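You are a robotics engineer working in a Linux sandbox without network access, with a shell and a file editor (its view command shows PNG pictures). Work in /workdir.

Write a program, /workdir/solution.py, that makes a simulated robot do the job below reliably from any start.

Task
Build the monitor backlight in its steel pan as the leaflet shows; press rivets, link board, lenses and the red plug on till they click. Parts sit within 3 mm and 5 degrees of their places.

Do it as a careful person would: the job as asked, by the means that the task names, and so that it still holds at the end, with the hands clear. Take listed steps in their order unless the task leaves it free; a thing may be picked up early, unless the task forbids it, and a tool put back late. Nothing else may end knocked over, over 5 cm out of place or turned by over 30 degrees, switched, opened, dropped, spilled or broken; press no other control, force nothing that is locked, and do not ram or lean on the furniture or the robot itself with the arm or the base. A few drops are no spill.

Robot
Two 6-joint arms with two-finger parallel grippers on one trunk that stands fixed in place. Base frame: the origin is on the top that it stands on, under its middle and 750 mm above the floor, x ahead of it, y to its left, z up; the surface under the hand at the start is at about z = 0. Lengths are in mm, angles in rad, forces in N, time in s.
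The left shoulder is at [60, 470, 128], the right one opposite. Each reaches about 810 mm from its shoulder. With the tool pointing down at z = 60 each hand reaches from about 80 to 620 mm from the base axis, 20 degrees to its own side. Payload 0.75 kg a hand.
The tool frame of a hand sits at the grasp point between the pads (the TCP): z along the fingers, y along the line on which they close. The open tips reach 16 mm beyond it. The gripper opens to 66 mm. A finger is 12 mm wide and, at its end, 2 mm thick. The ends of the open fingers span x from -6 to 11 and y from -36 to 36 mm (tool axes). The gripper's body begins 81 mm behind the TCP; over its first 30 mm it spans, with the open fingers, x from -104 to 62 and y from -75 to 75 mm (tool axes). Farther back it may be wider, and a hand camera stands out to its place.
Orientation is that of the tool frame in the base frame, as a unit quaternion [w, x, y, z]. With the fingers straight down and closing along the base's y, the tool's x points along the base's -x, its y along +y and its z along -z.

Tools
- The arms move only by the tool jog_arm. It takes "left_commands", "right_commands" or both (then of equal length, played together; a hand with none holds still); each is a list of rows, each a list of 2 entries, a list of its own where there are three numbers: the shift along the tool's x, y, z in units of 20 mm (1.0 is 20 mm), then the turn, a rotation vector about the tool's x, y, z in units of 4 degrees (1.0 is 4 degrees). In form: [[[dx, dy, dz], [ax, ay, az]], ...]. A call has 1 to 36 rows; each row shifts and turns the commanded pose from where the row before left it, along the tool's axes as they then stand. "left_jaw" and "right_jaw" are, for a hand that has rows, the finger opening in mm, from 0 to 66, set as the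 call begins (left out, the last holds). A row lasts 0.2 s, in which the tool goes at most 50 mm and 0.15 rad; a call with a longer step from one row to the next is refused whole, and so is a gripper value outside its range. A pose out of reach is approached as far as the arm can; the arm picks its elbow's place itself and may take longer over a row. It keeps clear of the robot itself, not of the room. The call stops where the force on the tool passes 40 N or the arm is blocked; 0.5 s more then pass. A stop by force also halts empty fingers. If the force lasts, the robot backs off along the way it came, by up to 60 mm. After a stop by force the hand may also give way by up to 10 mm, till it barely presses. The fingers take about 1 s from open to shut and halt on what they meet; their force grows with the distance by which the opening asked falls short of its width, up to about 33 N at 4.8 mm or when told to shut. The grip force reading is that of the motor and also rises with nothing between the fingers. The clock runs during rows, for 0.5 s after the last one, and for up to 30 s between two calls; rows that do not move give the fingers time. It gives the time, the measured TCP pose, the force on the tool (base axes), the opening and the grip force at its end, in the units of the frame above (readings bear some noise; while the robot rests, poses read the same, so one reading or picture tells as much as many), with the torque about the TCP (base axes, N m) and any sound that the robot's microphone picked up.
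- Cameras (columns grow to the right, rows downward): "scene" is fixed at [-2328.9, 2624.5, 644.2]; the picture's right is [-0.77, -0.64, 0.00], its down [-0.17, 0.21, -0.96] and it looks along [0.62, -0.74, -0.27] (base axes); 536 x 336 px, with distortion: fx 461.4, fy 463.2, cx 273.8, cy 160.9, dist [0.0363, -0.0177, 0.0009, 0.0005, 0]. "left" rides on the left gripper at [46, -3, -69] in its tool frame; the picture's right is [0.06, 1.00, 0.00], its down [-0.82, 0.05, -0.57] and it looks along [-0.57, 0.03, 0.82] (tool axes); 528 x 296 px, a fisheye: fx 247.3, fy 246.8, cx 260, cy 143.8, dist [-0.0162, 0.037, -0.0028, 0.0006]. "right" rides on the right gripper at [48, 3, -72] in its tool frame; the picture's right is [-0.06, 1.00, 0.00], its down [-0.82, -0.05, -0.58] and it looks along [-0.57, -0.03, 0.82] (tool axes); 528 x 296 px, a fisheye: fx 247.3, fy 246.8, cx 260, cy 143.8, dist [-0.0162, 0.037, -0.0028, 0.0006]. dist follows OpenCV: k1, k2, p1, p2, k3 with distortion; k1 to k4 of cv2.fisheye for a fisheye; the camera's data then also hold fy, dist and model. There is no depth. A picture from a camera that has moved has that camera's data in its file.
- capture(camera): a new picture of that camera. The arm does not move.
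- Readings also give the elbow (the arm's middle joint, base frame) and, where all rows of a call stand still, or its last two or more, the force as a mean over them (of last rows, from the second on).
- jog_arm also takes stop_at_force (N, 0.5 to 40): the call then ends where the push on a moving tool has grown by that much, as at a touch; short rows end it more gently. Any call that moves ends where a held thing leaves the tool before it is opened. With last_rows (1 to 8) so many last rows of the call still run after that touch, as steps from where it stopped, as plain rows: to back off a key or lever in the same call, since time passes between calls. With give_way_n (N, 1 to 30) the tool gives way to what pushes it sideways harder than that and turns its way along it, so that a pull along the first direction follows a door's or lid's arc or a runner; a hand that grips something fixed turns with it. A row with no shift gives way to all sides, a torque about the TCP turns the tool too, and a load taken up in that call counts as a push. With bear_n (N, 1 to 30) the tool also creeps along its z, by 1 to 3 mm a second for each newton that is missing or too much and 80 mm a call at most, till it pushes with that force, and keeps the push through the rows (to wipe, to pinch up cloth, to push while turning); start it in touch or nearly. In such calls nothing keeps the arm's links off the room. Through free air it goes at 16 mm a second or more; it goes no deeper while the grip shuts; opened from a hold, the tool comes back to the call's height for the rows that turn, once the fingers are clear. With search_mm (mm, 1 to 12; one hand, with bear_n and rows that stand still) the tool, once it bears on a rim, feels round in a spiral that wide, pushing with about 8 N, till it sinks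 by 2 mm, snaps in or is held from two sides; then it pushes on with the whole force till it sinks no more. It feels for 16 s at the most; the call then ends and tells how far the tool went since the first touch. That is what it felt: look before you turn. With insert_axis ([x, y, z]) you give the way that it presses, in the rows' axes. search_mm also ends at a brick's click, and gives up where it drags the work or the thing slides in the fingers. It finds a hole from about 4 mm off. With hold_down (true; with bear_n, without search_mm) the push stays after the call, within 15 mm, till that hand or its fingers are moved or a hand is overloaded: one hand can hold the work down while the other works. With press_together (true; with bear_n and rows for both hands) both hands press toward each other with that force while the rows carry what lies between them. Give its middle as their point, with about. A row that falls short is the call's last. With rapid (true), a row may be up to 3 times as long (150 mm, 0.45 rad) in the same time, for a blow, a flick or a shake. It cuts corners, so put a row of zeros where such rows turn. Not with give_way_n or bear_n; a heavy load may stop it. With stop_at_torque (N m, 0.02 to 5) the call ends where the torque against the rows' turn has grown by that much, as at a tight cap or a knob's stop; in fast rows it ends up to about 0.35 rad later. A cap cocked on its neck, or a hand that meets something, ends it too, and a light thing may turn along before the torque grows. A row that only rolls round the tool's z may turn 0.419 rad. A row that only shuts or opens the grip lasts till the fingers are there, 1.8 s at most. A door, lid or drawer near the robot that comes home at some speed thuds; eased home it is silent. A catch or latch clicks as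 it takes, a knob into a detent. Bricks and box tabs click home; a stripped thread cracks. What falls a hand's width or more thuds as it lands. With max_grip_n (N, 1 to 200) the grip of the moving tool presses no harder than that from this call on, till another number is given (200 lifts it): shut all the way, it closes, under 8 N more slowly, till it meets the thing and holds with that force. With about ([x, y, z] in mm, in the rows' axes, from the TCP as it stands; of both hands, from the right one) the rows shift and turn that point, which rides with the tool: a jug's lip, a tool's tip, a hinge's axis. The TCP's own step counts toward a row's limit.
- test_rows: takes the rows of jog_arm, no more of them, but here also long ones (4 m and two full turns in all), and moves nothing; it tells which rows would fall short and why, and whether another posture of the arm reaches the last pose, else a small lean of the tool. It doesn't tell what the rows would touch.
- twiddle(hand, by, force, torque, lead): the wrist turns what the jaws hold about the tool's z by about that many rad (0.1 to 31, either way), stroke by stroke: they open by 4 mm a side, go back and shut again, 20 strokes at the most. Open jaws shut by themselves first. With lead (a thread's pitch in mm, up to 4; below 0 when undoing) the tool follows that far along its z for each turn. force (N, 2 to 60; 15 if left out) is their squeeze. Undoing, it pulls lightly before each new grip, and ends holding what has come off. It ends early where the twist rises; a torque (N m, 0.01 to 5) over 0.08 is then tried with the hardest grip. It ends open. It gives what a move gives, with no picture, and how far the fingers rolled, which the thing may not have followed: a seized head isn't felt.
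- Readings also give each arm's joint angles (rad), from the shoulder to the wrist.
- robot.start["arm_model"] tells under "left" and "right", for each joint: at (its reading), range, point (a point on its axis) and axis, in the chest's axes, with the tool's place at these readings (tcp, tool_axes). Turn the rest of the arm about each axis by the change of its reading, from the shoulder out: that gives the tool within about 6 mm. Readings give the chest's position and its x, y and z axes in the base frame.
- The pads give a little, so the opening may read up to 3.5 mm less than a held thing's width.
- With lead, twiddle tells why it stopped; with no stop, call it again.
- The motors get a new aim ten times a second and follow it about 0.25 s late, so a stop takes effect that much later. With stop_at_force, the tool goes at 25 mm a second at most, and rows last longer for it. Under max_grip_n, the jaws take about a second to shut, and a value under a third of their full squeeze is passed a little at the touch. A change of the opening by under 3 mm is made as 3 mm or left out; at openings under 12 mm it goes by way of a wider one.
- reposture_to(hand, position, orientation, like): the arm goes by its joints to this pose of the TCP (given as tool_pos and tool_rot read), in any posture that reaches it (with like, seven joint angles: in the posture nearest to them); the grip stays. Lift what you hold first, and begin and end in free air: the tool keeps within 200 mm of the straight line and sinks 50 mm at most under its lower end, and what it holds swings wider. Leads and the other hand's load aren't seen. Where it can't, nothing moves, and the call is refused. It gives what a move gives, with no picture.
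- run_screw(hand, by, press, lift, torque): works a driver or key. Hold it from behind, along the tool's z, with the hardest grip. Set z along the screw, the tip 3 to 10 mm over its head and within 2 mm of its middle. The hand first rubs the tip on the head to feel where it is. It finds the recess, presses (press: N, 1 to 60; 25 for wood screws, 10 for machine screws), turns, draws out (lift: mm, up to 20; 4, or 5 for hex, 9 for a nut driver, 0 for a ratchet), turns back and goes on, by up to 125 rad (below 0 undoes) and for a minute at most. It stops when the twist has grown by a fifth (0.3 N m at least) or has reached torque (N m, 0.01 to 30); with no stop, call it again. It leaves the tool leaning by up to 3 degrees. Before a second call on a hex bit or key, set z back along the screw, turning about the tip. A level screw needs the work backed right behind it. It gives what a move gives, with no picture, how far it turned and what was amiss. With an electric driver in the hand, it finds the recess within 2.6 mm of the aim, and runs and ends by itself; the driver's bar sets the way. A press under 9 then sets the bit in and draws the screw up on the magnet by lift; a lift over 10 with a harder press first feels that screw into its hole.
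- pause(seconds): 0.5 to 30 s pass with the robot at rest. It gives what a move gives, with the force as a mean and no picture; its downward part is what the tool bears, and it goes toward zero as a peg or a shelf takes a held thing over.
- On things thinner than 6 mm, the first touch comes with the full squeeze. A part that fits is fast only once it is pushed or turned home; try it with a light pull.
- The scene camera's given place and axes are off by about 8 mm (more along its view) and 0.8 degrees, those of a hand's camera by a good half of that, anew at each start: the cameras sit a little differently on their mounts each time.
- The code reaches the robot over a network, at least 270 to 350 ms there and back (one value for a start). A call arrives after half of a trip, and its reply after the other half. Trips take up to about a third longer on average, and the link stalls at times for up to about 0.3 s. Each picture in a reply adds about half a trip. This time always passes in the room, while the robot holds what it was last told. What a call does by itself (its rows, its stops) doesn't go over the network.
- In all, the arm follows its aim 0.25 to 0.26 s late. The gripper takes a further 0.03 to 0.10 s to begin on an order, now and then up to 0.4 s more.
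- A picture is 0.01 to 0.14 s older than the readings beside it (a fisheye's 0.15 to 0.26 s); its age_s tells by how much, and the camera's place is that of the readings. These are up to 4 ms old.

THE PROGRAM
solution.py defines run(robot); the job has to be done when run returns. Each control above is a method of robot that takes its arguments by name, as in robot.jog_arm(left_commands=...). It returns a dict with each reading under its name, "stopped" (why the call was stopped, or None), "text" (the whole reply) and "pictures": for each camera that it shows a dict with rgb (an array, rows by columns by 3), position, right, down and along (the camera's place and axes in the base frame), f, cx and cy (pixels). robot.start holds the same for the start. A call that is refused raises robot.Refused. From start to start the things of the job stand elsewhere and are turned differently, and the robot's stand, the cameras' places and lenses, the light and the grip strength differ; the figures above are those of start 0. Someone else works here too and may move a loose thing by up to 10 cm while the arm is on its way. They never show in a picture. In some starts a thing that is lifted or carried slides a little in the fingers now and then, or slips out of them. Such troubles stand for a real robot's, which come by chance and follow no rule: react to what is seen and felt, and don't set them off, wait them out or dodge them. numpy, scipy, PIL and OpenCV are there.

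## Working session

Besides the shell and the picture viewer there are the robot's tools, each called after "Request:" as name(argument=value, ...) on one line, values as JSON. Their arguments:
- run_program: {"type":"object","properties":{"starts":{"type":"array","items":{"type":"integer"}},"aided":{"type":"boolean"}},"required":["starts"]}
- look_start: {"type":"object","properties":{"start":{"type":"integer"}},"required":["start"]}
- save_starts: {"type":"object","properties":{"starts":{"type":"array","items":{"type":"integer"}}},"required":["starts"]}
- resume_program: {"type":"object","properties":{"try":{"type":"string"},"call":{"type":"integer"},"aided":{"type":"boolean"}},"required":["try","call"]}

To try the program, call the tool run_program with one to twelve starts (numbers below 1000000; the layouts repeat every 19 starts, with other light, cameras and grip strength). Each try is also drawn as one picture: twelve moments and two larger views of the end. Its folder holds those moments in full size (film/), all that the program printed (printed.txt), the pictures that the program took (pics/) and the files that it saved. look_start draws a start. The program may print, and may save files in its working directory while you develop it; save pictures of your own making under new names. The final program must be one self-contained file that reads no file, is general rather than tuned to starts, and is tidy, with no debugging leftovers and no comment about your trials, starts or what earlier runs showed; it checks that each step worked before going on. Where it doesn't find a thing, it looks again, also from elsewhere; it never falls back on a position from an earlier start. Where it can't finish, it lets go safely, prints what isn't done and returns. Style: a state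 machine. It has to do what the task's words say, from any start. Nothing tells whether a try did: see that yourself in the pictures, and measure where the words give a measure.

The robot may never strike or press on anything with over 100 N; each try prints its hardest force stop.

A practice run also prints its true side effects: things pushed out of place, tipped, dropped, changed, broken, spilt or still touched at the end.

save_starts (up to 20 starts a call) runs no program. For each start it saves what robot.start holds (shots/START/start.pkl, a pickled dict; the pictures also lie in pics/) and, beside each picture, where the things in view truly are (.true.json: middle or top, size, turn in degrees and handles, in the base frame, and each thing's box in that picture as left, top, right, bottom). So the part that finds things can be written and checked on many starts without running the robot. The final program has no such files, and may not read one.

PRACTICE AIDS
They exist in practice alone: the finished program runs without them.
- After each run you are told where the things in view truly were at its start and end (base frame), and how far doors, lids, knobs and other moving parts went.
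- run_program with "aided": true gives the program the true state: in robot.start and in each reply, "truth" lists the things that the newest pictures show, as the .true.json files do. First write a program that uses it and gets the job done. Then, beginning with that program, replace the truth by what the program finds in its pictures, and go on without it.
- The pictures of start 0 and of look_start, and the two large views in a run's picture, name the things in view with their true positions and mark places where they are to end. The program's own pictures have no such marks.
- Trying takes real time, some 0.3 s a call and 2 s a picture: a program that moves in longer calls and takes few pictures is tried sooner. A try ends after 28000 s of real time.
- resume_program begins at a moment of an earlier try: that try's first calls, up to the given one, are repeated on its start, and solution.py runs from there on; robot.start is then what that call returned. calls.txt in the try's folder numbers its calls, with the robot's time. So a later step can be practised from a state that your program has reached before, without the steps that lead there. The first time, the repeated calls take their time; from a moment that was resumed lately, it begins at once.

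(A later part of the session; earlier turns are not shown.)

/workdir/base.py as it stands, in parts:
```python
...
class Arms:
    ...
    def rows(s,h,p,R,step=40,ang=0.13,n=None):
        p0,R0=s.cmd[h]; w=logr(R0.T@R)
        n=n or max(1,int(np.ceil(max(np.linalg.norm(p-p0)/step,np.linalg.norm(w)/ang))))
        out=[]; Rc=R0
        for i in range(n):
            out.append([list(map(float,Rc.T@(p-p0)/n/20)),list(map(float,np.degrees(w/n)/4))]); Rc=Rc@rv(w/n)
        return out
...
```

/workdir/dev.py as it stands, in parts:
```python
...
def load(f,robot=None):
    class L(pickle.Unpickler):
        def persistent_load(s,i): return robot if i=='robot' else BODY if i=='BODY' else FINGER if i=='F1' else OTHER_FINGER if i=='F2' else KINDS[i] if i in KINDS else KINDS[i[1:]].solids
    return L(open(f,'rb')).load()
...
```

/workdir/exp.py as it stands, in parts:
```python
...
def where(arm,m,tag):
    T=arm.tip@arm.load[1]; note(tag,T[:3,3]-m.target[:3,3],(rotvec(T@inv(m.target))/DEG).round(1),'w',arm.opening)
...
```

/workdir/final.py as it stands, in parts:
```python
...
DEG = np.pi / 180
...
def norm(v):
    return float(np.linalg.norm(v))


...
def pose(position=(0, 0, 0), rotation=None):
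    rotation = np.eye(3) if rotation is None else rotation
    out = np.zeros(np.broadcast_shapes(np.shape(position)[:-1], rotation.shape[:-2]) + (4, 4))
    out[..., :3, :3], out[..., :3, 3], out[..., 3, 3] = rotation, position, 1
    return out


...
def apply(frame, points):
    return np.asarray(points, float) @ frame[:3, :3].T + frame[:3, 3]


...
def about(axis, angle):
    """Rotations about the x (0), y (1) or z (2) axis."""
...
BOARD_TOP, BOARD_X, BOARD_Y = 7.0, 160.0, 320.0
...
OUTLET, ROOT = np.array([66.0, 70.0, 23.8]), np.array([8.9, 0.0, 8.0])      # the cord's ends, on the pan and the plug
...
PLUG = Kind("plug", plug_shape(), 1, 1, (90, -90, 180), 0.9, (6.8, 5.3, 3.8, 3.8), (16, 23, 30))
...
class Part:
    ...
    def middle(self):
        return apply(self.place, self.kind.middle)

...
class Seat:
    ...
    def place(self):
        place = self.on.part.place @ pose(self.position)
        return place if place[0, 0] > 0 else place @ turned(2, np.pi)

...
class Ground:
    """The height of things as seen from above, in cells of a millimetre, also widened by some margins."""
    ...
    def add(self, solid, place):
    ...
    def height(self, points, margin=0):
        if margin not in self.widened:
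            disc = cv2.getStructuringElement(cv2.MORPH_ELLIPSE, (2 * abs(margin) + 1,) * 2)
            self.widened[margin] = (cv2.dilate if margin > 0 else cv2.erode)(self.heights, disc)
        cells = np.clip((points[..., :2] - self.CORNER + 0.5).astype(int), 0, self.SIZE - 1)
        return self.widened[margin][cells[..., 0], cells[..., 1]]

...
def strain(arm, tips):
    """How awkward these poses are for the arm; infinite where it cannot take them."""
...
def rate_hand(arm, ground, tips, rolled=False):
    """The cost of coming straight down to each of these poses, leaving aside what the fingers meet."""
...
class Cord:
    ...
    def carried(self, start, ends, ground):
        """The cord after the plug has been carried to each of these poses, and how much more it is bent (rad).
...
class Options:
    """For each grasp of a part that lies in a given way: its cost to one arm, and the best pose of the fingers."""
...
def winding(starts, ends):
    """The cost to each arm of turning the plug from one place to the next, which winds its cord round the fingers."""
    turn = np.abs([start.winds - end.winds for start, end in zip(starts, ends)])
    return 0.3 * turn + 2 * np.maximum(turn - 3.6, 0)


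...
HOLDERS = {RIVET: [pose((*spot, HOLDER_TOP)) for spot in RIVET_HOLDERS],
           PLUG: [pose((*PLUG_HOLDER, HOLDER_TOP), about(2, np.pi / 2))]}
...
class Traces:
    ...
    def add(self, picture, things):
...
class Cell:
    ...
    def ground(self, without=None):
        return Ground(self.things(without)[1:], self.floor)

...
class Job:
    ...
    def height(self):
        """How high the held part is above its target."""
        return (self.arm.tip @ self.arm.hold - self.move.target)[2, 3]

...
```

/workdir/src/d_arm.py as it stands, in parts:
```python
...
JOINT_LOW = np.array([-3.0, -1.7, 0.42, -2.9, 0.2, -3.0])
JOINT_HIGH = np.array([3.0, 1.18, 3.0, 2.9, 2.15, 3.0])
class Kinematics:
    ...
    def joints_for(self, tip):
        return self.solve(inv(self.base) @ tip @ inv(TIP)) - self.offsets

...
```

View /workdir/v/a.png

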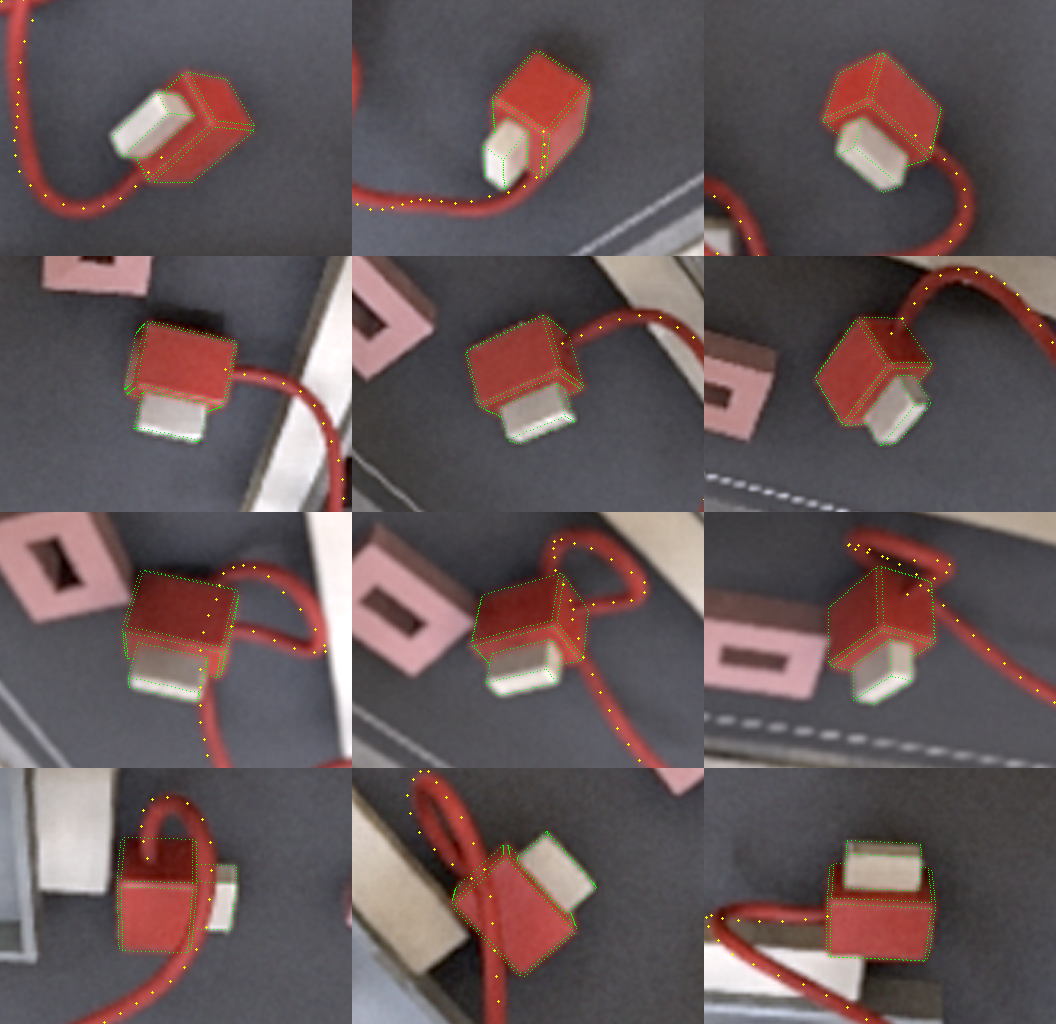

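```bash
cd /workdir && cat > t126.py <<'E'
from dev import *
job,pics=load('/tmp/re_57383_664.pkl'); c=job.cell; part=job.part; cord=job.cord; g=c.ground(part); own=Ground([part.thing],g)
for arm in c.arms:
    tips=part.place@PLUG.grasps; lean=np.arctan2(tips[:,2,0],-tips[:,2,2])/DEG
    able=(lean<57)&(lean>-68)&(np.abs(tips[:,2,1])<0.6)
    o=Options(arm,PLUG,part.place,g,own=own,cord=cord); h=rate_hand(arm,g,tips,True)
    print(arm.side,'able',able.sum(),'hand ok',np.isfinite(h).sum(),'opt',np.isfinite(o.costs).sum())
    for i in np.where(able)[0][::3]: print('  ',PLUG.widths[i],round(lean[i]),'roll',tips[i,2,1].round(2),'q',arm.joints_for(tips[i]).round(2),strain(arm,tips[i][None]).round(1),h[i].round(1),o.costs[i].round(1))
print(JOINT_LOW,JOINT_HIGH,OUTLET,HOLDERS[PLUG])
seen=set()
for run,st,seq in pickle.load(open('/tmp/lays_034_035.pkl','rb')):
    if st%19 in seen or not seq: continue
    seen.add(st%19); P=seq[0][1]
    print(st%19,apply(P,PLUG.middle).round(),'cord dir',round(np.arctan2(P[1,0],P[0,0])/DEG),'y up',P[2,1].round(2),'z up',P[2,2].round(2),'x up',P[2,0].round(2),''.join(s[0] for s in seq), 'len',np.linalg.norm(np.diff(seq[0][2],axis=0),axis=1).sum().round())
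print(job.seat.place.round(2))
E
python3 t126.py; cat src/d_arm.py | sed -n 1,102p
```

```text
left able 24 hand ok 10 opt 10
   17.8 -38 roll 0.4 q [ 1.05  1.01  0.77 -0.56  1.9   1.68] [0.7] 4.5 5.3
   17.8 -8 roll 0.4 q [ 0.87  0.95  0.75 -0.1   1.86  1.64] [0.7] 4.9 5.3
   17.8 22 roll 0.4 q [0.67 0.92 0.86 0.35 1.79 1.57] [0.4] inf inf
   17.8 52 roll 0.4 q [0.51 0.95 1.01 0.79 1.76 1.43] [0.2] inf inf
   17.8 38 roll -0.4 q [ 1.06  1.01  0.77 -0.55  1.89 -1.45] [0.7] 5.1 6.8
   17.8 -52 roll -0.4 q [ 0.53  0.94  1.02  0.8   1.75 -1.69] [0.2] inf inf
   17.8 -22 roll -0.4 q [ 0.68  0.92  0.85  0.36  1.8  -1.56] [0.4] inf inf
   17.8 8 roll -0.4 q [ 0.88  0.95  0.75 -0.1   1.86 -1.49] [0.7] 4.3 4.6
right able 24 hand ok 3 opt 3
   17.8 -38 roll 0.4 q [ 0.99  0.77  1.23  0.5   0.44 -0.05] [0.5] 4.1 4.8
   17.8 -8 roll 0.4 q [0.93 1.24 0.2  0.39 1.51 0.17] [inf] inf inf
   17.8 22 roll 0.4 q [0.92 1.28 0.2  0.47 1.99 0.15] [inf] inf inf
   17.8 52 roll 0.4 q [0.94 1.36 0.2  0.56 2.42 0.19] [inf] inf inf
   17.8 38 roll -0.4 q [0.99 0.76 1.27 0.51 0.42 3.07] [inf] inf inf
   17.8 -52 roll -0.4 q [ 0.94  1.36  0.2   0.56  2.43 -2.95] [inf] inf inf
   17.8 -22 roll -0.4 q [ 0.92  1.27  0.2   0.47  2.   -2.99] [inf] inf inf
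   17.8 8 roll -0.4 q [ 0.93  1.24  0.2   0.39  1.51 -2.97] [inf] inf inf
[-3.   -1.7   0.42 -2.9   0.2  -3.  ] [3.   1.18 3.   2.9  2.15 3.  ] [66.  70.  23.8] [array([[  0. ,  -1. ,   0. , 122.1],
       [  1. ,   0. ,   0. ,   0. ],
       [  0. ,   0. ,   1. ,  15.7],
       [  0. ,   0. ,   0. ,   1. ]])]
14 [-6. 58. 16.] cord dir 50 y up -1.0 z up 0.01 x up -0.01 GLGA len 160.0
16 [115.  76.  13.] cord dir 177 y up -1.0 z up 0.02 x up 0.01 GA len 160.0
17 [-2. 53. 16.] cord dir -154 y up -1.0 z up 0.02 x up 0.01 GLGA len 160.0
18 [113.  77.  13.] cord dir 47 y up -1.0 z up 0.02 x up 0.0 GLGA len 160.0
0 [ 52. 140.  13.] cord dir -177 y up -1.0 z up 0.03 x up 0.01 GLGGGGLGA len 160.0
2 [ 93. 137.  14.] cord dir -139 y up -1.0 z up 0.1 x up 0.0 GLGA len 160.0
3 [-5. 58. 16.] cord dir 46 y up -1.0 z up 0.02 x up 0.0 GLGLGLGA len 160.0
5 [131. 113.  13.] cord dir 120 y up -1.0 z up 0.01 x up 0.02 GA len 160.0
7 [101.  14.  13.] cord dir 108 y up -1.0 z up 0.02 x up -0.01 GA len 160.0
9 [108.  30.  13.] cord dir 32 y up -1.0 z up 0.01 x up -0.0 GA len 160.0
11 [ 55. 139.  14.] cord dir -88 y up -1.0 z up 0.01 x up -0.0 GLGA len 160.0
12 [140. -14.  13.] cord dir -164 y up -1.0 z up 0.02 x up -0.0 GLGA len 160.0
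1 [ 53. 142.  13.] cord dir -31 y up -1.0 z up -0.02 x up 0.01 GA len 160.0
4 [ 53. 142.  13.] cord dir -18 y up -1.0 z up 0.01 x up 0.01 GA len 160.0
6 [126.  76.  13.] cord dir 84 y up -1.0 z up 0.03 x up 0.02 GA len 160.0
8 [ 51. 142.  13.] cord dir 18 y up -1.0 z up 0.02 x up 0.01 GA len 160.0
10 [ 50. 142.  13.] cord dir 31 y up -1.0 z up 0.03 x up 0.01 GA len 160.0
13 [ 49. 140.  13.] cord dir 65 y up -1.0 z up 0.03 x up 0.02 GA len 160.0
15 [ 95. -28.  15.] cord dir 112 y up -0.99 z up 0.08 x up 0.11 GA len 160.0
[[ 1.   0.   0.   0. ]
 [ 0.   1.   0.  92. ]
 [ 0.   0.   1.  34.8]
 [ 0.   0.   0.   1. ]]
from c_shapes import *
# ---------------------------------------------------------------- one arm: geometry and its errors

UPPER_ARM, FOREARM, WRIST = np.array([59.55, 0, 300.0]), 300.0, 199.7
TOOL = rot(EY * np.pi / 2)
TIP = pose((3.4, 0, 15.5))              # between the fingers' ends, seen from the TCP
FOCUS = pose((0, 0, 100))               # ahead of a camera, where its errors are measured
READING_COVER = np.diag(np.array([0.15, 0.15, 0.15, 0.0012, 0.0012, 0.0012]) ** 2)
JOINT_LOW = np.array([-3.0, -1.7, 0.42, -2.9, 0.2, -3.0])
JOINT_HIGH = np.array([3.0, 1.18, 3.0, 2.9, 2.15, 3.0])


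class Kinematics:
    """Joint angles to fingertips in the kit's frame, with the errors that pictures have revealed."""

    def __init__(self, side):
        self.side, self.sign = side, -1.0 if side == "left" else 1.0
        self.shoulder = np.array([60, -470 * self.sign, 128])
        self.offsets, self.base = np.zeros(6), np.eye(4)
        along = unit([-0.579, -0.0345 * self.sign, 0.8147])
        across = unit(np.cross(along, np.cross([-0.0602 * self.sign, 0.998, 0], along)))
        self.camera = self.mount = pose((48, 0, -88), np.c_[across, np.cross(along, across), along])
        self.mount_weight = np.diag(1 / np.array([6, 6, 6, 0.01, 0.01, 0.01]) ** 2)
        self.sightings = []

    def chain(self, q):
        """The joints' axes, a point on each, and the TCP, all in the base frame."""
        s = self.sign
        first = about(2, s * q[0])
        second = first @ about(1, q[1])
        third = second @ about(1, q[2] - np.pi / 2)
        fourth = third @ about(0, s * q[3])
        fifth = fourth @ about(1, q[4])
        elbow = self.shoulder + second @ UPPER_ARM
        wrist = elbow + third[:, 0] * FOREARM
        axes = np.array([s * EZ, first[:, 1], first[:, 1], s * third[:, 0], fourth[:, 1], s * fifth[:, 0]])
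        points = np.array([self.shoulder, self.shoulder, elbow, wrist, wrist, wrist])
        return axes, points, pose(wrist + fifth[:, 0] * WRIST, fifth @ about(0, s * q[5]) @ TOOL)

    def solve(self, tcp):
        """The joint angles for TCP poses in the base frame; the arm is stretched where one is too far."""
        to = tcp[..., :3, 3] - tcp[..., :3, 2] * WRIST - self.shoulder
        upper, skew, span = norm(UPPER_ARM), np.arctan2(UPPER_ARM[0], UPPER_ARM[2]), np.linalg.norm(to, axis=-1)
        lift = np.arccos(np.clip((upper ** 2 + span ** 2 - FOREARM ** 2) / (2 * upper * span), -1, 1))
        fold = np.arccos(np.clip((upper ** 2 + FOREARM ** 2 - span ** 2) / (2 * upper * FOREARM), -1, 1))
        turn = np.arctan2(to[..., 1], to[..., 0])
        shoulder = np.arctan2(np.hypot(to[..., 0], to[..., 1]), to[..., 2]) - lift - skew
        elbow = np.pi - fold + skew
        rest = about(1, np.pi / 2 - shoulder - elbow) @ about(2, -turn) @ tcp[..., :3, :3] @ TOOL.T
        return np.stack([self.sign * turn, shoulder, elbow,
                         self.sign * np.arctan2(rest[..., 1, 0], -rest[..., 2, 0]),
                         np.arccos(np.clip(rest[..., 0, 0], -1, 1)),
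                         self.sign * np.arctan2(rest[..., 0, 1], rest[..., 0, 2])], -1)

    def tip_at(self, q):
        return self.base @ self.chain(q + self.offsets)[2] @ TIP

    def joints_for(self, tip):
        return self.solve(inv(self.base) @ tip @ inv(TIP)) - self.offsets

    def joints_near(self, tips):
        """Joint angles that take the fingertips to these poses; the hand is turned where the limits demand it."""
        tips = np.array(tips)
        for _ in range(8):
            path = np.clip(self.joints_for(tips), JOINT_LOW - 0.01, JOINT_HIGH + 0.01)
            tips[:, :3, :3] = [self.tip_at(q)[:3, :3] for q in path]
        return path

    def slopes(self, q, point):
        """How a point that rides on the hand shifts, and how the hand turns, with each joint."""
        axes, points, _ = self.chain(q + self.offsets)
        axes = axes @ self.base[:3, :3].T
        return np.r_[np.cross(axes, point - apply(self.base, points)).T, axes.T]

    def view_slopes(self, q):
        """The camera's focus and how it moves with the joints' offsets, the base and the camera's mount."""
        focus = self.tip_at(q) @ self.camera @ FOCUS
        base = np.eye(6)
        base[:3, 3:] = np.cross(np.eye(3), focus[:3, 3]).T
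        return focus, np.c_[np.kron(np.eye(2), focus[:3, :3].T) @ np.c_[self.slopes(q, focus[:3, 3]), base], np.eye(6)]

    def calibrate(self, rounds=1):
        """Fits the errors to the sightings: (joint angles, the focus as seen, that pose's covariance)."""
        prior = np.diag(1 / np.r_[0.01, 0.02, 0.02, 0.04, 0.04, 0.06, 500, 500, 3, 0.005, 0.005, 1, np.ones(6)] ** 2)
        prior[12:, 12:] = self.mount_weight
        for _ in range(rounds):
            state = np.r_[self.offsets, 0, 0, self.base[2, 3], rotvec(self.base)[:2], 0,
                          log6(inv(self.mount @ FOCUS) @ self.camera @ FOCUS)]
            information, pull = prior.copy(), -prior @ state
            rows = []
            for q, seen, cover in self.sightings:
                focus, slopes = self.view_slopes(q)
                rows.append((slopes, log6(inv(focus) @ seen), np.linalg.inv(cover + READING_COVER)))
            misses = np.array([miss @ weight @ miss for _, miss, weight in rows])
            for (slopes, miss, weight), trust in zip(rows, 1 / (1 + misses / max(15, 2 * np.median(misses)))):
                information += trust * slopes.T @ weight @ slopes
                pull += trust * slopes.T @ weight @ miss
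            step = np.linalg.solve(information, pull)
            self.offsets = self.offsets + step[:6]
            self.base = exp6(step[6:12]) @ self.base
            self.camera = self.camera @ FOCUS @ exp6(step[12:]) @ inv(FOCUS)
        return misses
```

```bash
cd /workdir && cat t122.py | head -40; ls runs/034_start*/ | head -5; for d in runs/034_start* runs/035_start*; do s=${d##*start}; echo -n "$d $((s%19)): "; grep -h " plug n=" $d/log.txt | awk '{printf "%s%s ", substr($1,1,2), substr($3,3)}'; echo; done | grep -E " (0|3|14|11|12|17|2|18): "
```

```text
from t121 import *
ims=[]
def draw(curves,plugs,label):
    im=np.full((330,300,3),255,np.uint8); f=lambda p:np.c_[(190-p[:,1])*1.55,(150-p[:,0])*1.3].astype(np.int32); g=lambda p:np.c_[(190-p[:,1])*1.55,335-p[:,2]*1.55].astype(np.int32)
    cv2.polylines(im,[f(np.array([(-60,-10,0),(60,-10,0),(60,110,0),(-60,110,0.)]))],False,(200,200,200))
    for c,col in zip(curves,((0,0,0),(0,0,255),(255,120,0))):
        for h in (f,g): cv2.polylines(im,[h(c)],False,col,1,cv2.LINE_AA)
    for p,col in zip(plugs,((0,0,0),(0,0,255))):
        for s in PLUG.solids: cv2.polylines(im,[cv2.convexHull(f(apply(p,s.points)))],True,col)
    cv2.putText(im,label,(3,14),0,.5,(0,0,0)); cv2.rectangle(im,(0,0),(299,329),(0,0,0)); ims.append(im)
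for run,st,seq in sorted(data,key=lambda e:e[1]%19):
    if not any(s[0]=='L' for s in seq) or (run,st%19) not in (('035',0),('034',2),('034',3),('034',11),('034',12),('034',14),('034',17)): continue
    first,pts=seq[0][1],seq[0][2]; links=np.diff(pts[::-2],axis=0); base=pts[-1]
    for a,n in zip(seq,seq[1:]):
        if a[0]=='L' and n[0]=='G':
            obs=n[2][::-2][1:]; b,nodes,_=relax(base,links,first,np.zeros((1,*links.shape)),n[1][None],80,0,pull_to=obs)
            draw([pts,n[2],nodes[0]],[first,n[1]],f'{run} {st%19}')
grid(ims,5)
runs/034_start147/:
calls.txt
ck103_ALIGN.pkl
ck108_FIT.pkl
ck115_PUSH.pkl
runs/034_start147 14: IN46 GR54 LA70 IN81 IN539 GR549 AL563 FI569 PU580 CH585 AU585 FI589 
runs/034_start150 17: IN46 GR54 LA77 IN94 IN682 GR692 AL705 FI711 PU733 CH738 AU738 FI748 
runs/034_start151 18: IN470 GR480 LA490 IN506 GR514 AL532 FI537 PU558 CH562 AU562 FI575 
runs/034_start152 0: IN498 GR508 LA525 IN536 GR544 IN564 GR574 IN591 GR601 IN618 GR628 LA638 IN650 GR658 AL668 FI673 PU684 CH689 AU689 FI703 
runs/034_start154 2: IN567 GR577 LA593 IN607 GR615 AL628 FI633 PU639 CH642 AU642 FI660 
runs/034_start155 3: IN46 GR54 LA67 IN84 IN601 GR611 LA622 IN634 GR642 LA655 IN670 GR678 AL691 FI696 PU705 CH710 AU710 FI716 
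runs/034_start163 11: IN529 GR539 LA549 IN560 GR568 AL583 FI588 PU648 AL652 FI657 PU665 CH671 AU671 FI683 
runs/034_start164 12: IN461 GR471 LA501 IN516 GR524 AL536 FI541 PU551 CH554 AU554 RE563 AU564 FI578 
runs/035_start171 0: IN550 GR560 LA570 IN588 GR596 IN627 GR637 LA652 IN666 GR674 AL684 FI689 PU698 CH701 PR701 CH717 AU717 FI731 
runs/035_start182 11: IN482 GR492 LA503 IN514 GR522 AL541 FI547 PU571 CH576 PR576 CH597 AU597 FI611 
runs/035_start183 12: IN474 GR484 LA501 IN516 GR524 AL538 FI543 PU559 CH562 PR562 CH574 AU574 FI584 
runs/035_start189 18: IN500 GR510 LA523 IN537 GR545 AL555 FI560 PU578 CH583 PR583 CH595 AU595 FI605 
```

```bash
cd /workdir && grep -n "def trace_cord" -A62 src/i_find.py; sed -n 1,54p src/c_shapes.py; grep -n "def kit_shape" -A40 src/f_cell.py src/c_shapes.py | head -5
```

```text
285:def trace_cord(plug, pictures, ground, beam=500):
286-    """Follows the cord step by step from either end of the plug to the pan, keeping the likeliest ways.
287-
288-    Gives the plug's pose with its x toward the cord, and the cord.
289-    """
290-    signs = [cord_signs(picture, plug) for picture in pictures]
291-    bends = np.array([(0, angle * np.cos(t), angle * np.sin(t)) for angle, count in ((0, 1), (10, 6), (21, 8), (34, 10))
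292-                      for t in np.arange(count) * 2 * np.pi / count]) * DEG
293-    turns, ends = np.array([rot(bend) for bend in bends]), plug @ turned(2, np.array([0, np.pi]))
294-    paths, frames, scores, sides = spread_out(ends, ROOT[None]), ends[:, :3, :3], np.zeros(2), np.arange(2)
295-    for left in range(CORD_STEPS)[::-1]:
296-        frames = frames[:, None] @ turns
297-        points = paths[:, None, -1] + CORD_STEP * frames[..., 0]
298-        seen = np.array([picture.sample(picture.project(points), sign) for picture, sign in zip(pictures, signs)])
299-        scores = (scores[:, None] + np.minimum(np.maximum(seen, 0).sum(0), 1.3) + np.minimum(seen, 0).sum(0)
300-                  - 2.5 * np.sum(bends ** 2, 1) - np.clip(ground.height(points, -2) + 1 - points[..., 2], 0, 5))
301-        short = np.linalg.norm(points - OUTLET - min(left, 3) * CORD_STEP * EX, axis=-1) - max(left - 3, 0) * CORD_STEP
302-        best = np.argsort(0.3 * np.maximum(short - 4, 0) - scores, None)[:4 * beam]
303-        parents, points, frames = best // len(turns), points.reshape(-1, 3)[best], frames.reshape(-1, 3, 3)[best]
304-        kept = np.sort(np.unique(np.c_[points / 1.5, 3 * frames[..., 0]].round(), axis=0, return_index=True)[1])[:beam]
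305-        parents, frames, scores = parents[kept], frames[kept], scores.ravel()[best[kept]]
306-        paths, sides = np.concatenate([paths[parents], points[kept, None]], 1), sides[parents]
307-        scores -= 3 * (np.linalg.norm(paths[:, :-5] - paths[:, -1:], axis=-1).min(1, initial=9) < 3)
308-    note("cord", sides[0], scores[0], norm(paths[0, -1] - OUTLET))
309-    return ends[sides[0]], Cord(paths[0])
from b_vision import *
# ---------------------------------------------------------------- shapes (mm)
# The kit's frame has its origin on the table under the pan's middle, x away from the robot, y to its left.

BOARD_TOP, BOARD_X, BOARD_Y = 7.0, 160.0, 320.0
RIB_X, RIB_TOP, BAR_LEVEL = 34.0, 13.8, 15.0
PIN_Y, BOSS_Y, BLADE_Y = 70.0, -88.0, 92.0
LED_YS = (46.0, -6.0, -58.0)
REST_YS, REST_TOP = (185.0, 250.0), 15.0
RIVET_HOLDERS, PLUG_HOLDER, HOLDER_TOP = ((-20.0, -250.0), (-20.0, -200.0)), (122.1, 0.0), 15.7
OUTLET, ROOT = np.array([66.0, 70.0, 23.8]), np.array([8.9, 0.0, 8.0])      # the cord's ends, on the pan and the plug
CORD_STEPS, CORD_STEP = 40, 4.0


def kit_shape():
    """What is fixed: table, board, the pan's jig and the holders."""
    top = BOARD_TOP
    solids = [box((-330, 600), (-600, 700), (-5, 0), "table", False),
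              box((-BOARD_X, BOARD_X), (-BOARD_Y, BOARD_Y), (0, top), "board"),
              peg(140, -300, 6, top - 0.1, top + 0.2, "line"),
              box((113.1, 131.1), (-12.8, 12.8), (top, HOLDER_TOP), "pink"),
              box((119.4, 124.8), (-6.5, 6.5), (HOLDER_TOP - 0.1, HOLDER_TOP + 0.02), "hole")]
    for x, y in RIVET_HOLDERS:
        solids += [box((x - 8.8, x + 8.8), (y - 8.8, y + 8.8), (top, HOLDER_TOP), "pink"),
                   box((x - 2.4, x + 2.4), (y - 2.4, y + 2.4), (HOLDER_TOP - 0.1, HOLDER_TOP + 0.02), "hole")]
    for s in (-1, 1):
        solids += [box((s * 68.9, s * 80.7), (-91.9, 91.9), (top, 15.6), "cream"),
                   box((-50.9, 50.9), (s * 115.9, s * 127.6), (top, 15.6), "cream"),
                   box((s * 152.5, s * 153.4), (-312, 312), (top - 0.1, top + 0.02), "line"),
                   box((-152, 152), (s * 312.5, s * 313.4), (top - 0.1, top + 0.02), "line")]
        solids += [box((s * 46, s * 54), (y - 15, y + 15), (top, REST_TOP), "pink") for y in REST_YS]
    return solids


def pan_shape():
    """The pan, which has a millimetre of play in its jig."""
    top, floor, rim = BOARD_TOP, 10.5, 18.3
    solids = [box((-67, 67), (-114, 114), (top, floor), "steel", False),
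              peg(0, BLADE_Y, 3.9, floor, 18.2, "cream"), peg(0, BLADE_Y, 1.6, 18.2, 23.8, "cream"),
              box((-5.65, 5.65), (-90, -50), (floor - 0.1, floor + 0.02), "white"),
              box((54.2, 65.6), (59.3, 80.6), (floor, 25.6), "black")]
    for s in (-1, 1):
        for heights, tracked in (((floor, rim), True), ((top, floor), False)):
            solids += [box((s * 65.85, s * 68), (-115, 115), heights, "steel", tracked),
                       box((-68, 68), (s * 112.85, s * 115), heights, "steel", tracked)]
        x = s * RIB_X
        solids += [box((x - 5.5, x + 5.5), (-83, 99.4), (floor, RIB_TOP), "steel"),
                   peg(x, BOSS_Y, 5.5, floor, RIB_TOP, "steel"),
                   peg(x, BOSS_Y, 1.9, RIB_TOP - 0.1, RIB_TOP + 0.02, "hole"),
                   peg(x, PIN_Y, 1.7, RIB_TOP, 21.3, "steel")]
    return solids


def bar_shape():
src/c_shapes.py:15:def kit_shape():
src/c_shapes.py-16-    """What is fixed: table, board, the pan's jig and the holders."""
src/c_shapes.py-17-    top = BOARD_TOP
src/c_shapes.py-18-    solids = [box((-330, 600), (-600, 700), (-5, 0), "table", False),
src/c_shapes.py-19-              box((-BOARD_X, BOARD_X), (-BOARD_Y, BOARD_Y), (0, top), "board"),
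```

```bash
cd /workdir && cat > t127.py <<'E'
import sys
from dev import *
CASES={14:'034_start147/ck54',3:'034_start155/ck54',17:'034_start150/ck54',0:'035_start171/ck560',2:'034_start154/ck577',11:'035_start182/ck492',12:'035_start183/ck484',18:'035_start189/ck510'}
def frontier(job,step=14,turns=24):
    c,part,cord=job.cell,job.part,job.cord; g=c.ground(part); own=Ground([part.thing],g); arms=c.arms
    seat=job.seat.place if job.seat.kind is PLUG else job.seats[-1].drawn
    starts=[Options(a,PLUG,part.place,g,own=own,cord=cord) for a in arms]; ends=[Options(a,PLUG,seat,g) for a in arms]
    first=np.array([s.costs for s in starts])+PLUG.costs; last=np.array([e.costs for e in ends])
    places=[]
    for x in range(-40,150,step):
        for y in range(-80,200,step):
            if norm((x,y)-OUTLET[:2])>140: continue
            for rest in PLUG.rests[:2]:
                for t in np.arange(turns)*2*np.pi/turns:
                    p=pose((x,y,BOARD_TOP),about(2,t))@rest
                    if g.height(apply(p,PLUG.points),11).max()<BOARD_TOP+.5: places.append(p)
    places=np.array(places); rows=[]
    for i in range(0,len(places),300):
        cords,bends=cord.carried(part.place,places[i:i+300],g)
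        for p,cd,b in zip(places[i:i+300],cords,bends):
            if b>5: continue
            h=[Options(a,PLUG,p,g,True,cord=cd) for a in arms]; cs=np.array([o.costs for o in h])
            there=(first+cs+winding(starts,h)); on=(cs+PLUG.costs+last+winding(h,ends))
            m=apply(p,PLUG.middle)
            rows.append((b,there.min(),on.min(),m[0],m[1],np.arctan2(p[1,0],p[0,0])/DEG,p[2,1],cd.over_pan,there.min(1).argmin(),on.min(1).argmin()))
    return np.array(rows),(first+last+winding(starts,ends)).min(),len(places)
if __name__=='__main__':
  for k in map(int,sys.argv[1:]):
    job,_=load(f'runs/{CASES[k]}_GRASP.pkl'); t=time.process_time(); r,d,n=frontier(job); pickle.dump(r,open(f'/tmp/front{k}.pkl','wb'))
    print(f'== {k}',job.part.middle.round(),'dir',round(np.arctan2(*job.part.place[1::-1,0])/DEG),'direct',d.round(1),n,len(r),round(time.process_time()-t))
    best=np.inf
    for row in r[np.argsort(r[:,0])]:
        c=row[1]+row[2]+3*row[7]
        if c<best-.4: best=c; print('  E %.1f there %.1f on %.1f at (%.0f,%.0f) dir %.0f y %.0f overpan %d arms %d %d'%tuple(row))
E
export OPENBLAS_NUM_THREADS=1; python3 t127.py 0 3 14 17 > /tmp/o1 & python3 t127.py 2 11 12 18 > /tmp/o2; wait; cat /tmp/o1 /tmp/o2
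```

```text
== 0 [ 52. 140.  14.] dir -177 direct 19.6 3016 948 8
  E 0.5 there 5.4 on 8.2 at (72,144) dir 165 y -1 overpan 0 arms 0 1
  E 0.6 there 5.4 on 7.0 at (72,144) dir 150 y -1 overpan 0 arms 0 1
  E 0.8 there 6.7 on 4.9 at (72,144) dir 135 y -1 overpan 0 arms 0 1
  E 3.6 there 5.3 on 4.8 at (30,158) dir 135 y -1 overpan 0 arms 0 1
== 3 [-5. 58. 16.] dir 46 direct 4.3 1538 450 4
  E 2.3 there 1.2 on 4.4 at (72,144) dir -30 y -1 overpan 0 arms 0 0
  E 3.7 there 1.0 on 4.2 at (100,144) dir 0 y -1 overpan 0 arms 0 0
== 14 [-6. 58. 16.] dir 50 direct 3.6 2072 554 5
  E 2.3 there 1.2 on 2.8 at (72,144) dir -30 y -1 overpan 0 arms 0 0
  E 4.0 there 1.2 on 2.4 at (100,102) dir 0 y -1 overpan 0 arms 0 0
== 17 [-2. 53. 16.] dir -154 direct 4.1 1880 314 4
  E 2.8 there 1.3 on 5.3 at (86,130) dir 120 y -1 overpan 1 arms 0 0
  E 3.5 there 1.1 on 5.1 at (100,144) dir 150 y -1 overpan 1 arms 0 0
  E 3.5 there 2.0 on 5.6 at (114,102) dir 75 y -1 overpan 0 arms 0 0
  E 3.6 there 1.9 on 5.1 at (114,116) dir 90 y -1 overpan 0 arms 0 0
  E 4.4 there 1.6 on 4.8 at (128,116) dir 90 y -1 overpan 0 arms 0 0
== 2 [ 93. 137.  14.] dir -139 direct inf 3016 1185 9
  E 0.9 there 0.9 on 6.9 at (128,130) dir 180 y -1 overpan 0 arms 0 0
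  E 1.1 there 1.0 on 4.7 at (142,116) dir 165 y -1 overpan 0 arms 0 1
  E 1.3 there 1.0 on 4.3 at (128,116) dir 165 y -1 overpan 0 arms 0 1
  E 1.5 there 1.1 on 3.5 at (142,116) dir 150 y -1 overpan 0 arms 0 0
  E 3.6 there 1.1 on 2.5 at (16,158) dir -75 y -1 overpan 0 arms 0 0
== 11 [ 55. 139.  14.] dir -88 direct inf 3016 1256 9
  E 2.2 there 1.3 on 5.4 at (142,144) dir 165 y -1 overpan 0 arms 0 1
  E 2.5 there 1.3 on 5.0 at (128,144) dir 165 y -1 overpan 0 arms 0 1
== 12 [140. -14.  13.] dir -164 direct inf 3016 539 7
  E 0.6 there 13.2 on 3.2 at (128,-38) dir 165 y -1 overpan 0 arms 0 1
  E 0.7 there 3.2 on 3.4 at (114,-38) dir 165 y -1 overpan 0 arms 0 1
  E 1.0 there 2.8 on 3.4 at (114,-38) dir 180 y -1 overpan 0 arms 0 1
  E 2.9 there 2.7 on 2.5 at (114,74) dir 0 y -1 overpan 0 arms 0 0
  E 3.2 there 2.6 on 2.2 at (100,102) dir 0 y -1 overpan 0 arms 0 0
== 18 [113.  77.  13.] dir 47 direct inf 3016 1490 10
  E 0.5 there 0.9 on 4.4 at (128,74) dir 60 y -1 overpan 0 arms 0 0
  E 0.7 there 1.0 on 4.0 at (114,60) dir 30 y -1 overpan 0 arms 0 0
  E 1.1 there 1.0 on 3.2 at (114,60) dir 15 y -1 overpan 0 arms 0 0
  E 1.8 there 1.1 on 2.6 at (114,46) dir 0 y -1 overpan 0 arms 0 0
  E 1.9 there 1.0 on 2.2 at (128,46) dir 15 y -1 overpan 0 arms 0 0
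```

```bash
cd /workdir && cat ed.py && grep -n "Cord(\|\.carried\|self\.cord\|\.laid\|\.rests" src/*.py && sed -n 150,175p dev.py && cat src/a_math.py | grep -n "^def "
```

```text
def sub(f,a,b,n=1):
    f='/workdir/src/'+[x for x in __import__('os').listdir('/workdir/src') if x.startswith(f+'_')][0] if len(f)==1 else f
    s=open(f).read(); assert s.count(a)>=1,(f,a); assert n==0 or s.count(a)==1,('many',f,a); open(f,'w').write(s.replace(a,b))
def between(f,a,b,new):
    f='/workdir/src/'+[x for x in __import__('os').listdir('/workdir/src') if x.startswith(f+'_')][0] if len(f)==1 else f
    s=open(f).read(); i=s.index(a); j=s.index(b,i) if b else len(s); open(f,'w').write(s[:i]+new+s[j:])
src/g_parts.py:47:        self.rests = [self.lying(about(0, angle * DEG)) for angle in rests]
src/g_parts.py:65:            under = [rest for rest in (self.rests if floors is None else floors) if rest[2, :3] @ rotation[:, 2] < -0.6]
src/g_parts.py:112:                   floors=[np.eye(4)] + [rest @ turned(2, a) for rest in kind.rests for a in (np.pi / 2, -np.pi / 2)])
src/g_parts.py:119:               floors=[rest @ turned(2, a) for rest in LINK.rests for a in (0, np.pi)])
src/g_parts.py:121:        floors = [np.eye(4)] + PLUG.rests
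src/g_parts.py:136:        self.laid = []              # the poses in which it has been laid down
src/h_plan.py:170:        cords = [Cord(each[::-1]) for each in np.concatenate([points, nodes[:, -1:]], 1)]
src/h_plan.py:217:        for rest in kind.rests[:2] if kind is PLUG else kind.rests:
src/h_plan.py:243:                              for old in part.laid) for place in places])
src/h_plan.py:246:            cords, bends = cord.carried(part.place, np.array(places), ground)
src/i_find.py:226:            for rest in kind.rests for turn in (0, np.pi) for slide in ((-8, 0, 8) if kind is BAR else (0,))]
src/i_find.py:309:    return ends[sides[0]], Cord(paths[0])
src/k_job.py:34:        self.seat = self.part = self.move = self.cord = None
src/k_job.py:121:            part.place, self.cord = trace_cord(part.place, pictures, cell.ground(part))
src/k_job.py:123:            self.cord = cord_near(part, pictures)
src/k_job.py:138:        move = self.move = plan_move(cell.arms, part, goal, ground, self.cord, direct=wanted)
src/k_job.py:179:        self.part.laid.append(self.move.target)
    except Exception: err=traceback.format_exc(); print(err)
    sys.stdout.close(); sys.stdout=out
    print(''.join(TRAIL),f'| {sum(bool(s.part) for s in job.seats)}/12',*robot.events,f'cpu {time.process_time():.0f} real {time.time()-t0:.0f}',err[-500:])
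def replay(ck,states=1):
    d=os.path.dirname(ck); WHERE[0]=d; n=int(os.path.basename(ck)[2:].split('_')[0]); robot=Spy(Replay(d,n),n); job,st=load(ck,robot)
    job.seen=[]; _look=Cell.look
    def look(c,a): p=_look(c,a); job.seen.append(p); return p
    Cell.look=look
    for _ in range(states): st=getattr(job,st.name.lower())(); print('->',st)
    Cell.look=_look
    return job
def case(kind,s,n): return load(glob.glob(f'/tmp/cases/{kind}_{s}_{n}_*.pkl')[0])

class _Dummy:
    Refused=Exception
    start=pickle.load(open('/workdir/shots/0/start.pkl','rb'))
def built_job(robot=None,upto=11):
    """a Job whose first seats are taken by parts at their drawn places"""
    job=Job(robot or _Dummy()); c=job.cell
    for s in job.seats[:upto]:
        p=Part(s.kind,s.drawn,True); p.home=True; s.part=p; s.tried=True; c.parts.append(p)
    job.progress=upto
    return job
def rebuild(run,start,ns):
    """job and fitted pictures from the picture files of an unaided try"""
    import json
17:def unit(v):
22:def norm(v):
26:def merit_of(entry):
30:def rot(vector):
34:def rotvec(matrix):
38:def pose(position=(0, 0, 0), rotation=None):
45:def inv(frame):
49:def apply(frame, points):
53:def exp6(twist):
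57:def log6(frame):
61:def shifted(frame, offset):
65:def wrap(angle, period=2 * np.pi):
69:def about(axis, angle):
80:def turned(axis, angle):
84:def pointing(heading, lean=0.0):
89:def spread_out(frames, points):
94:def rotations_of(vectors):
98:def line(start, end, step=30.0):
105:def note(*words):
```

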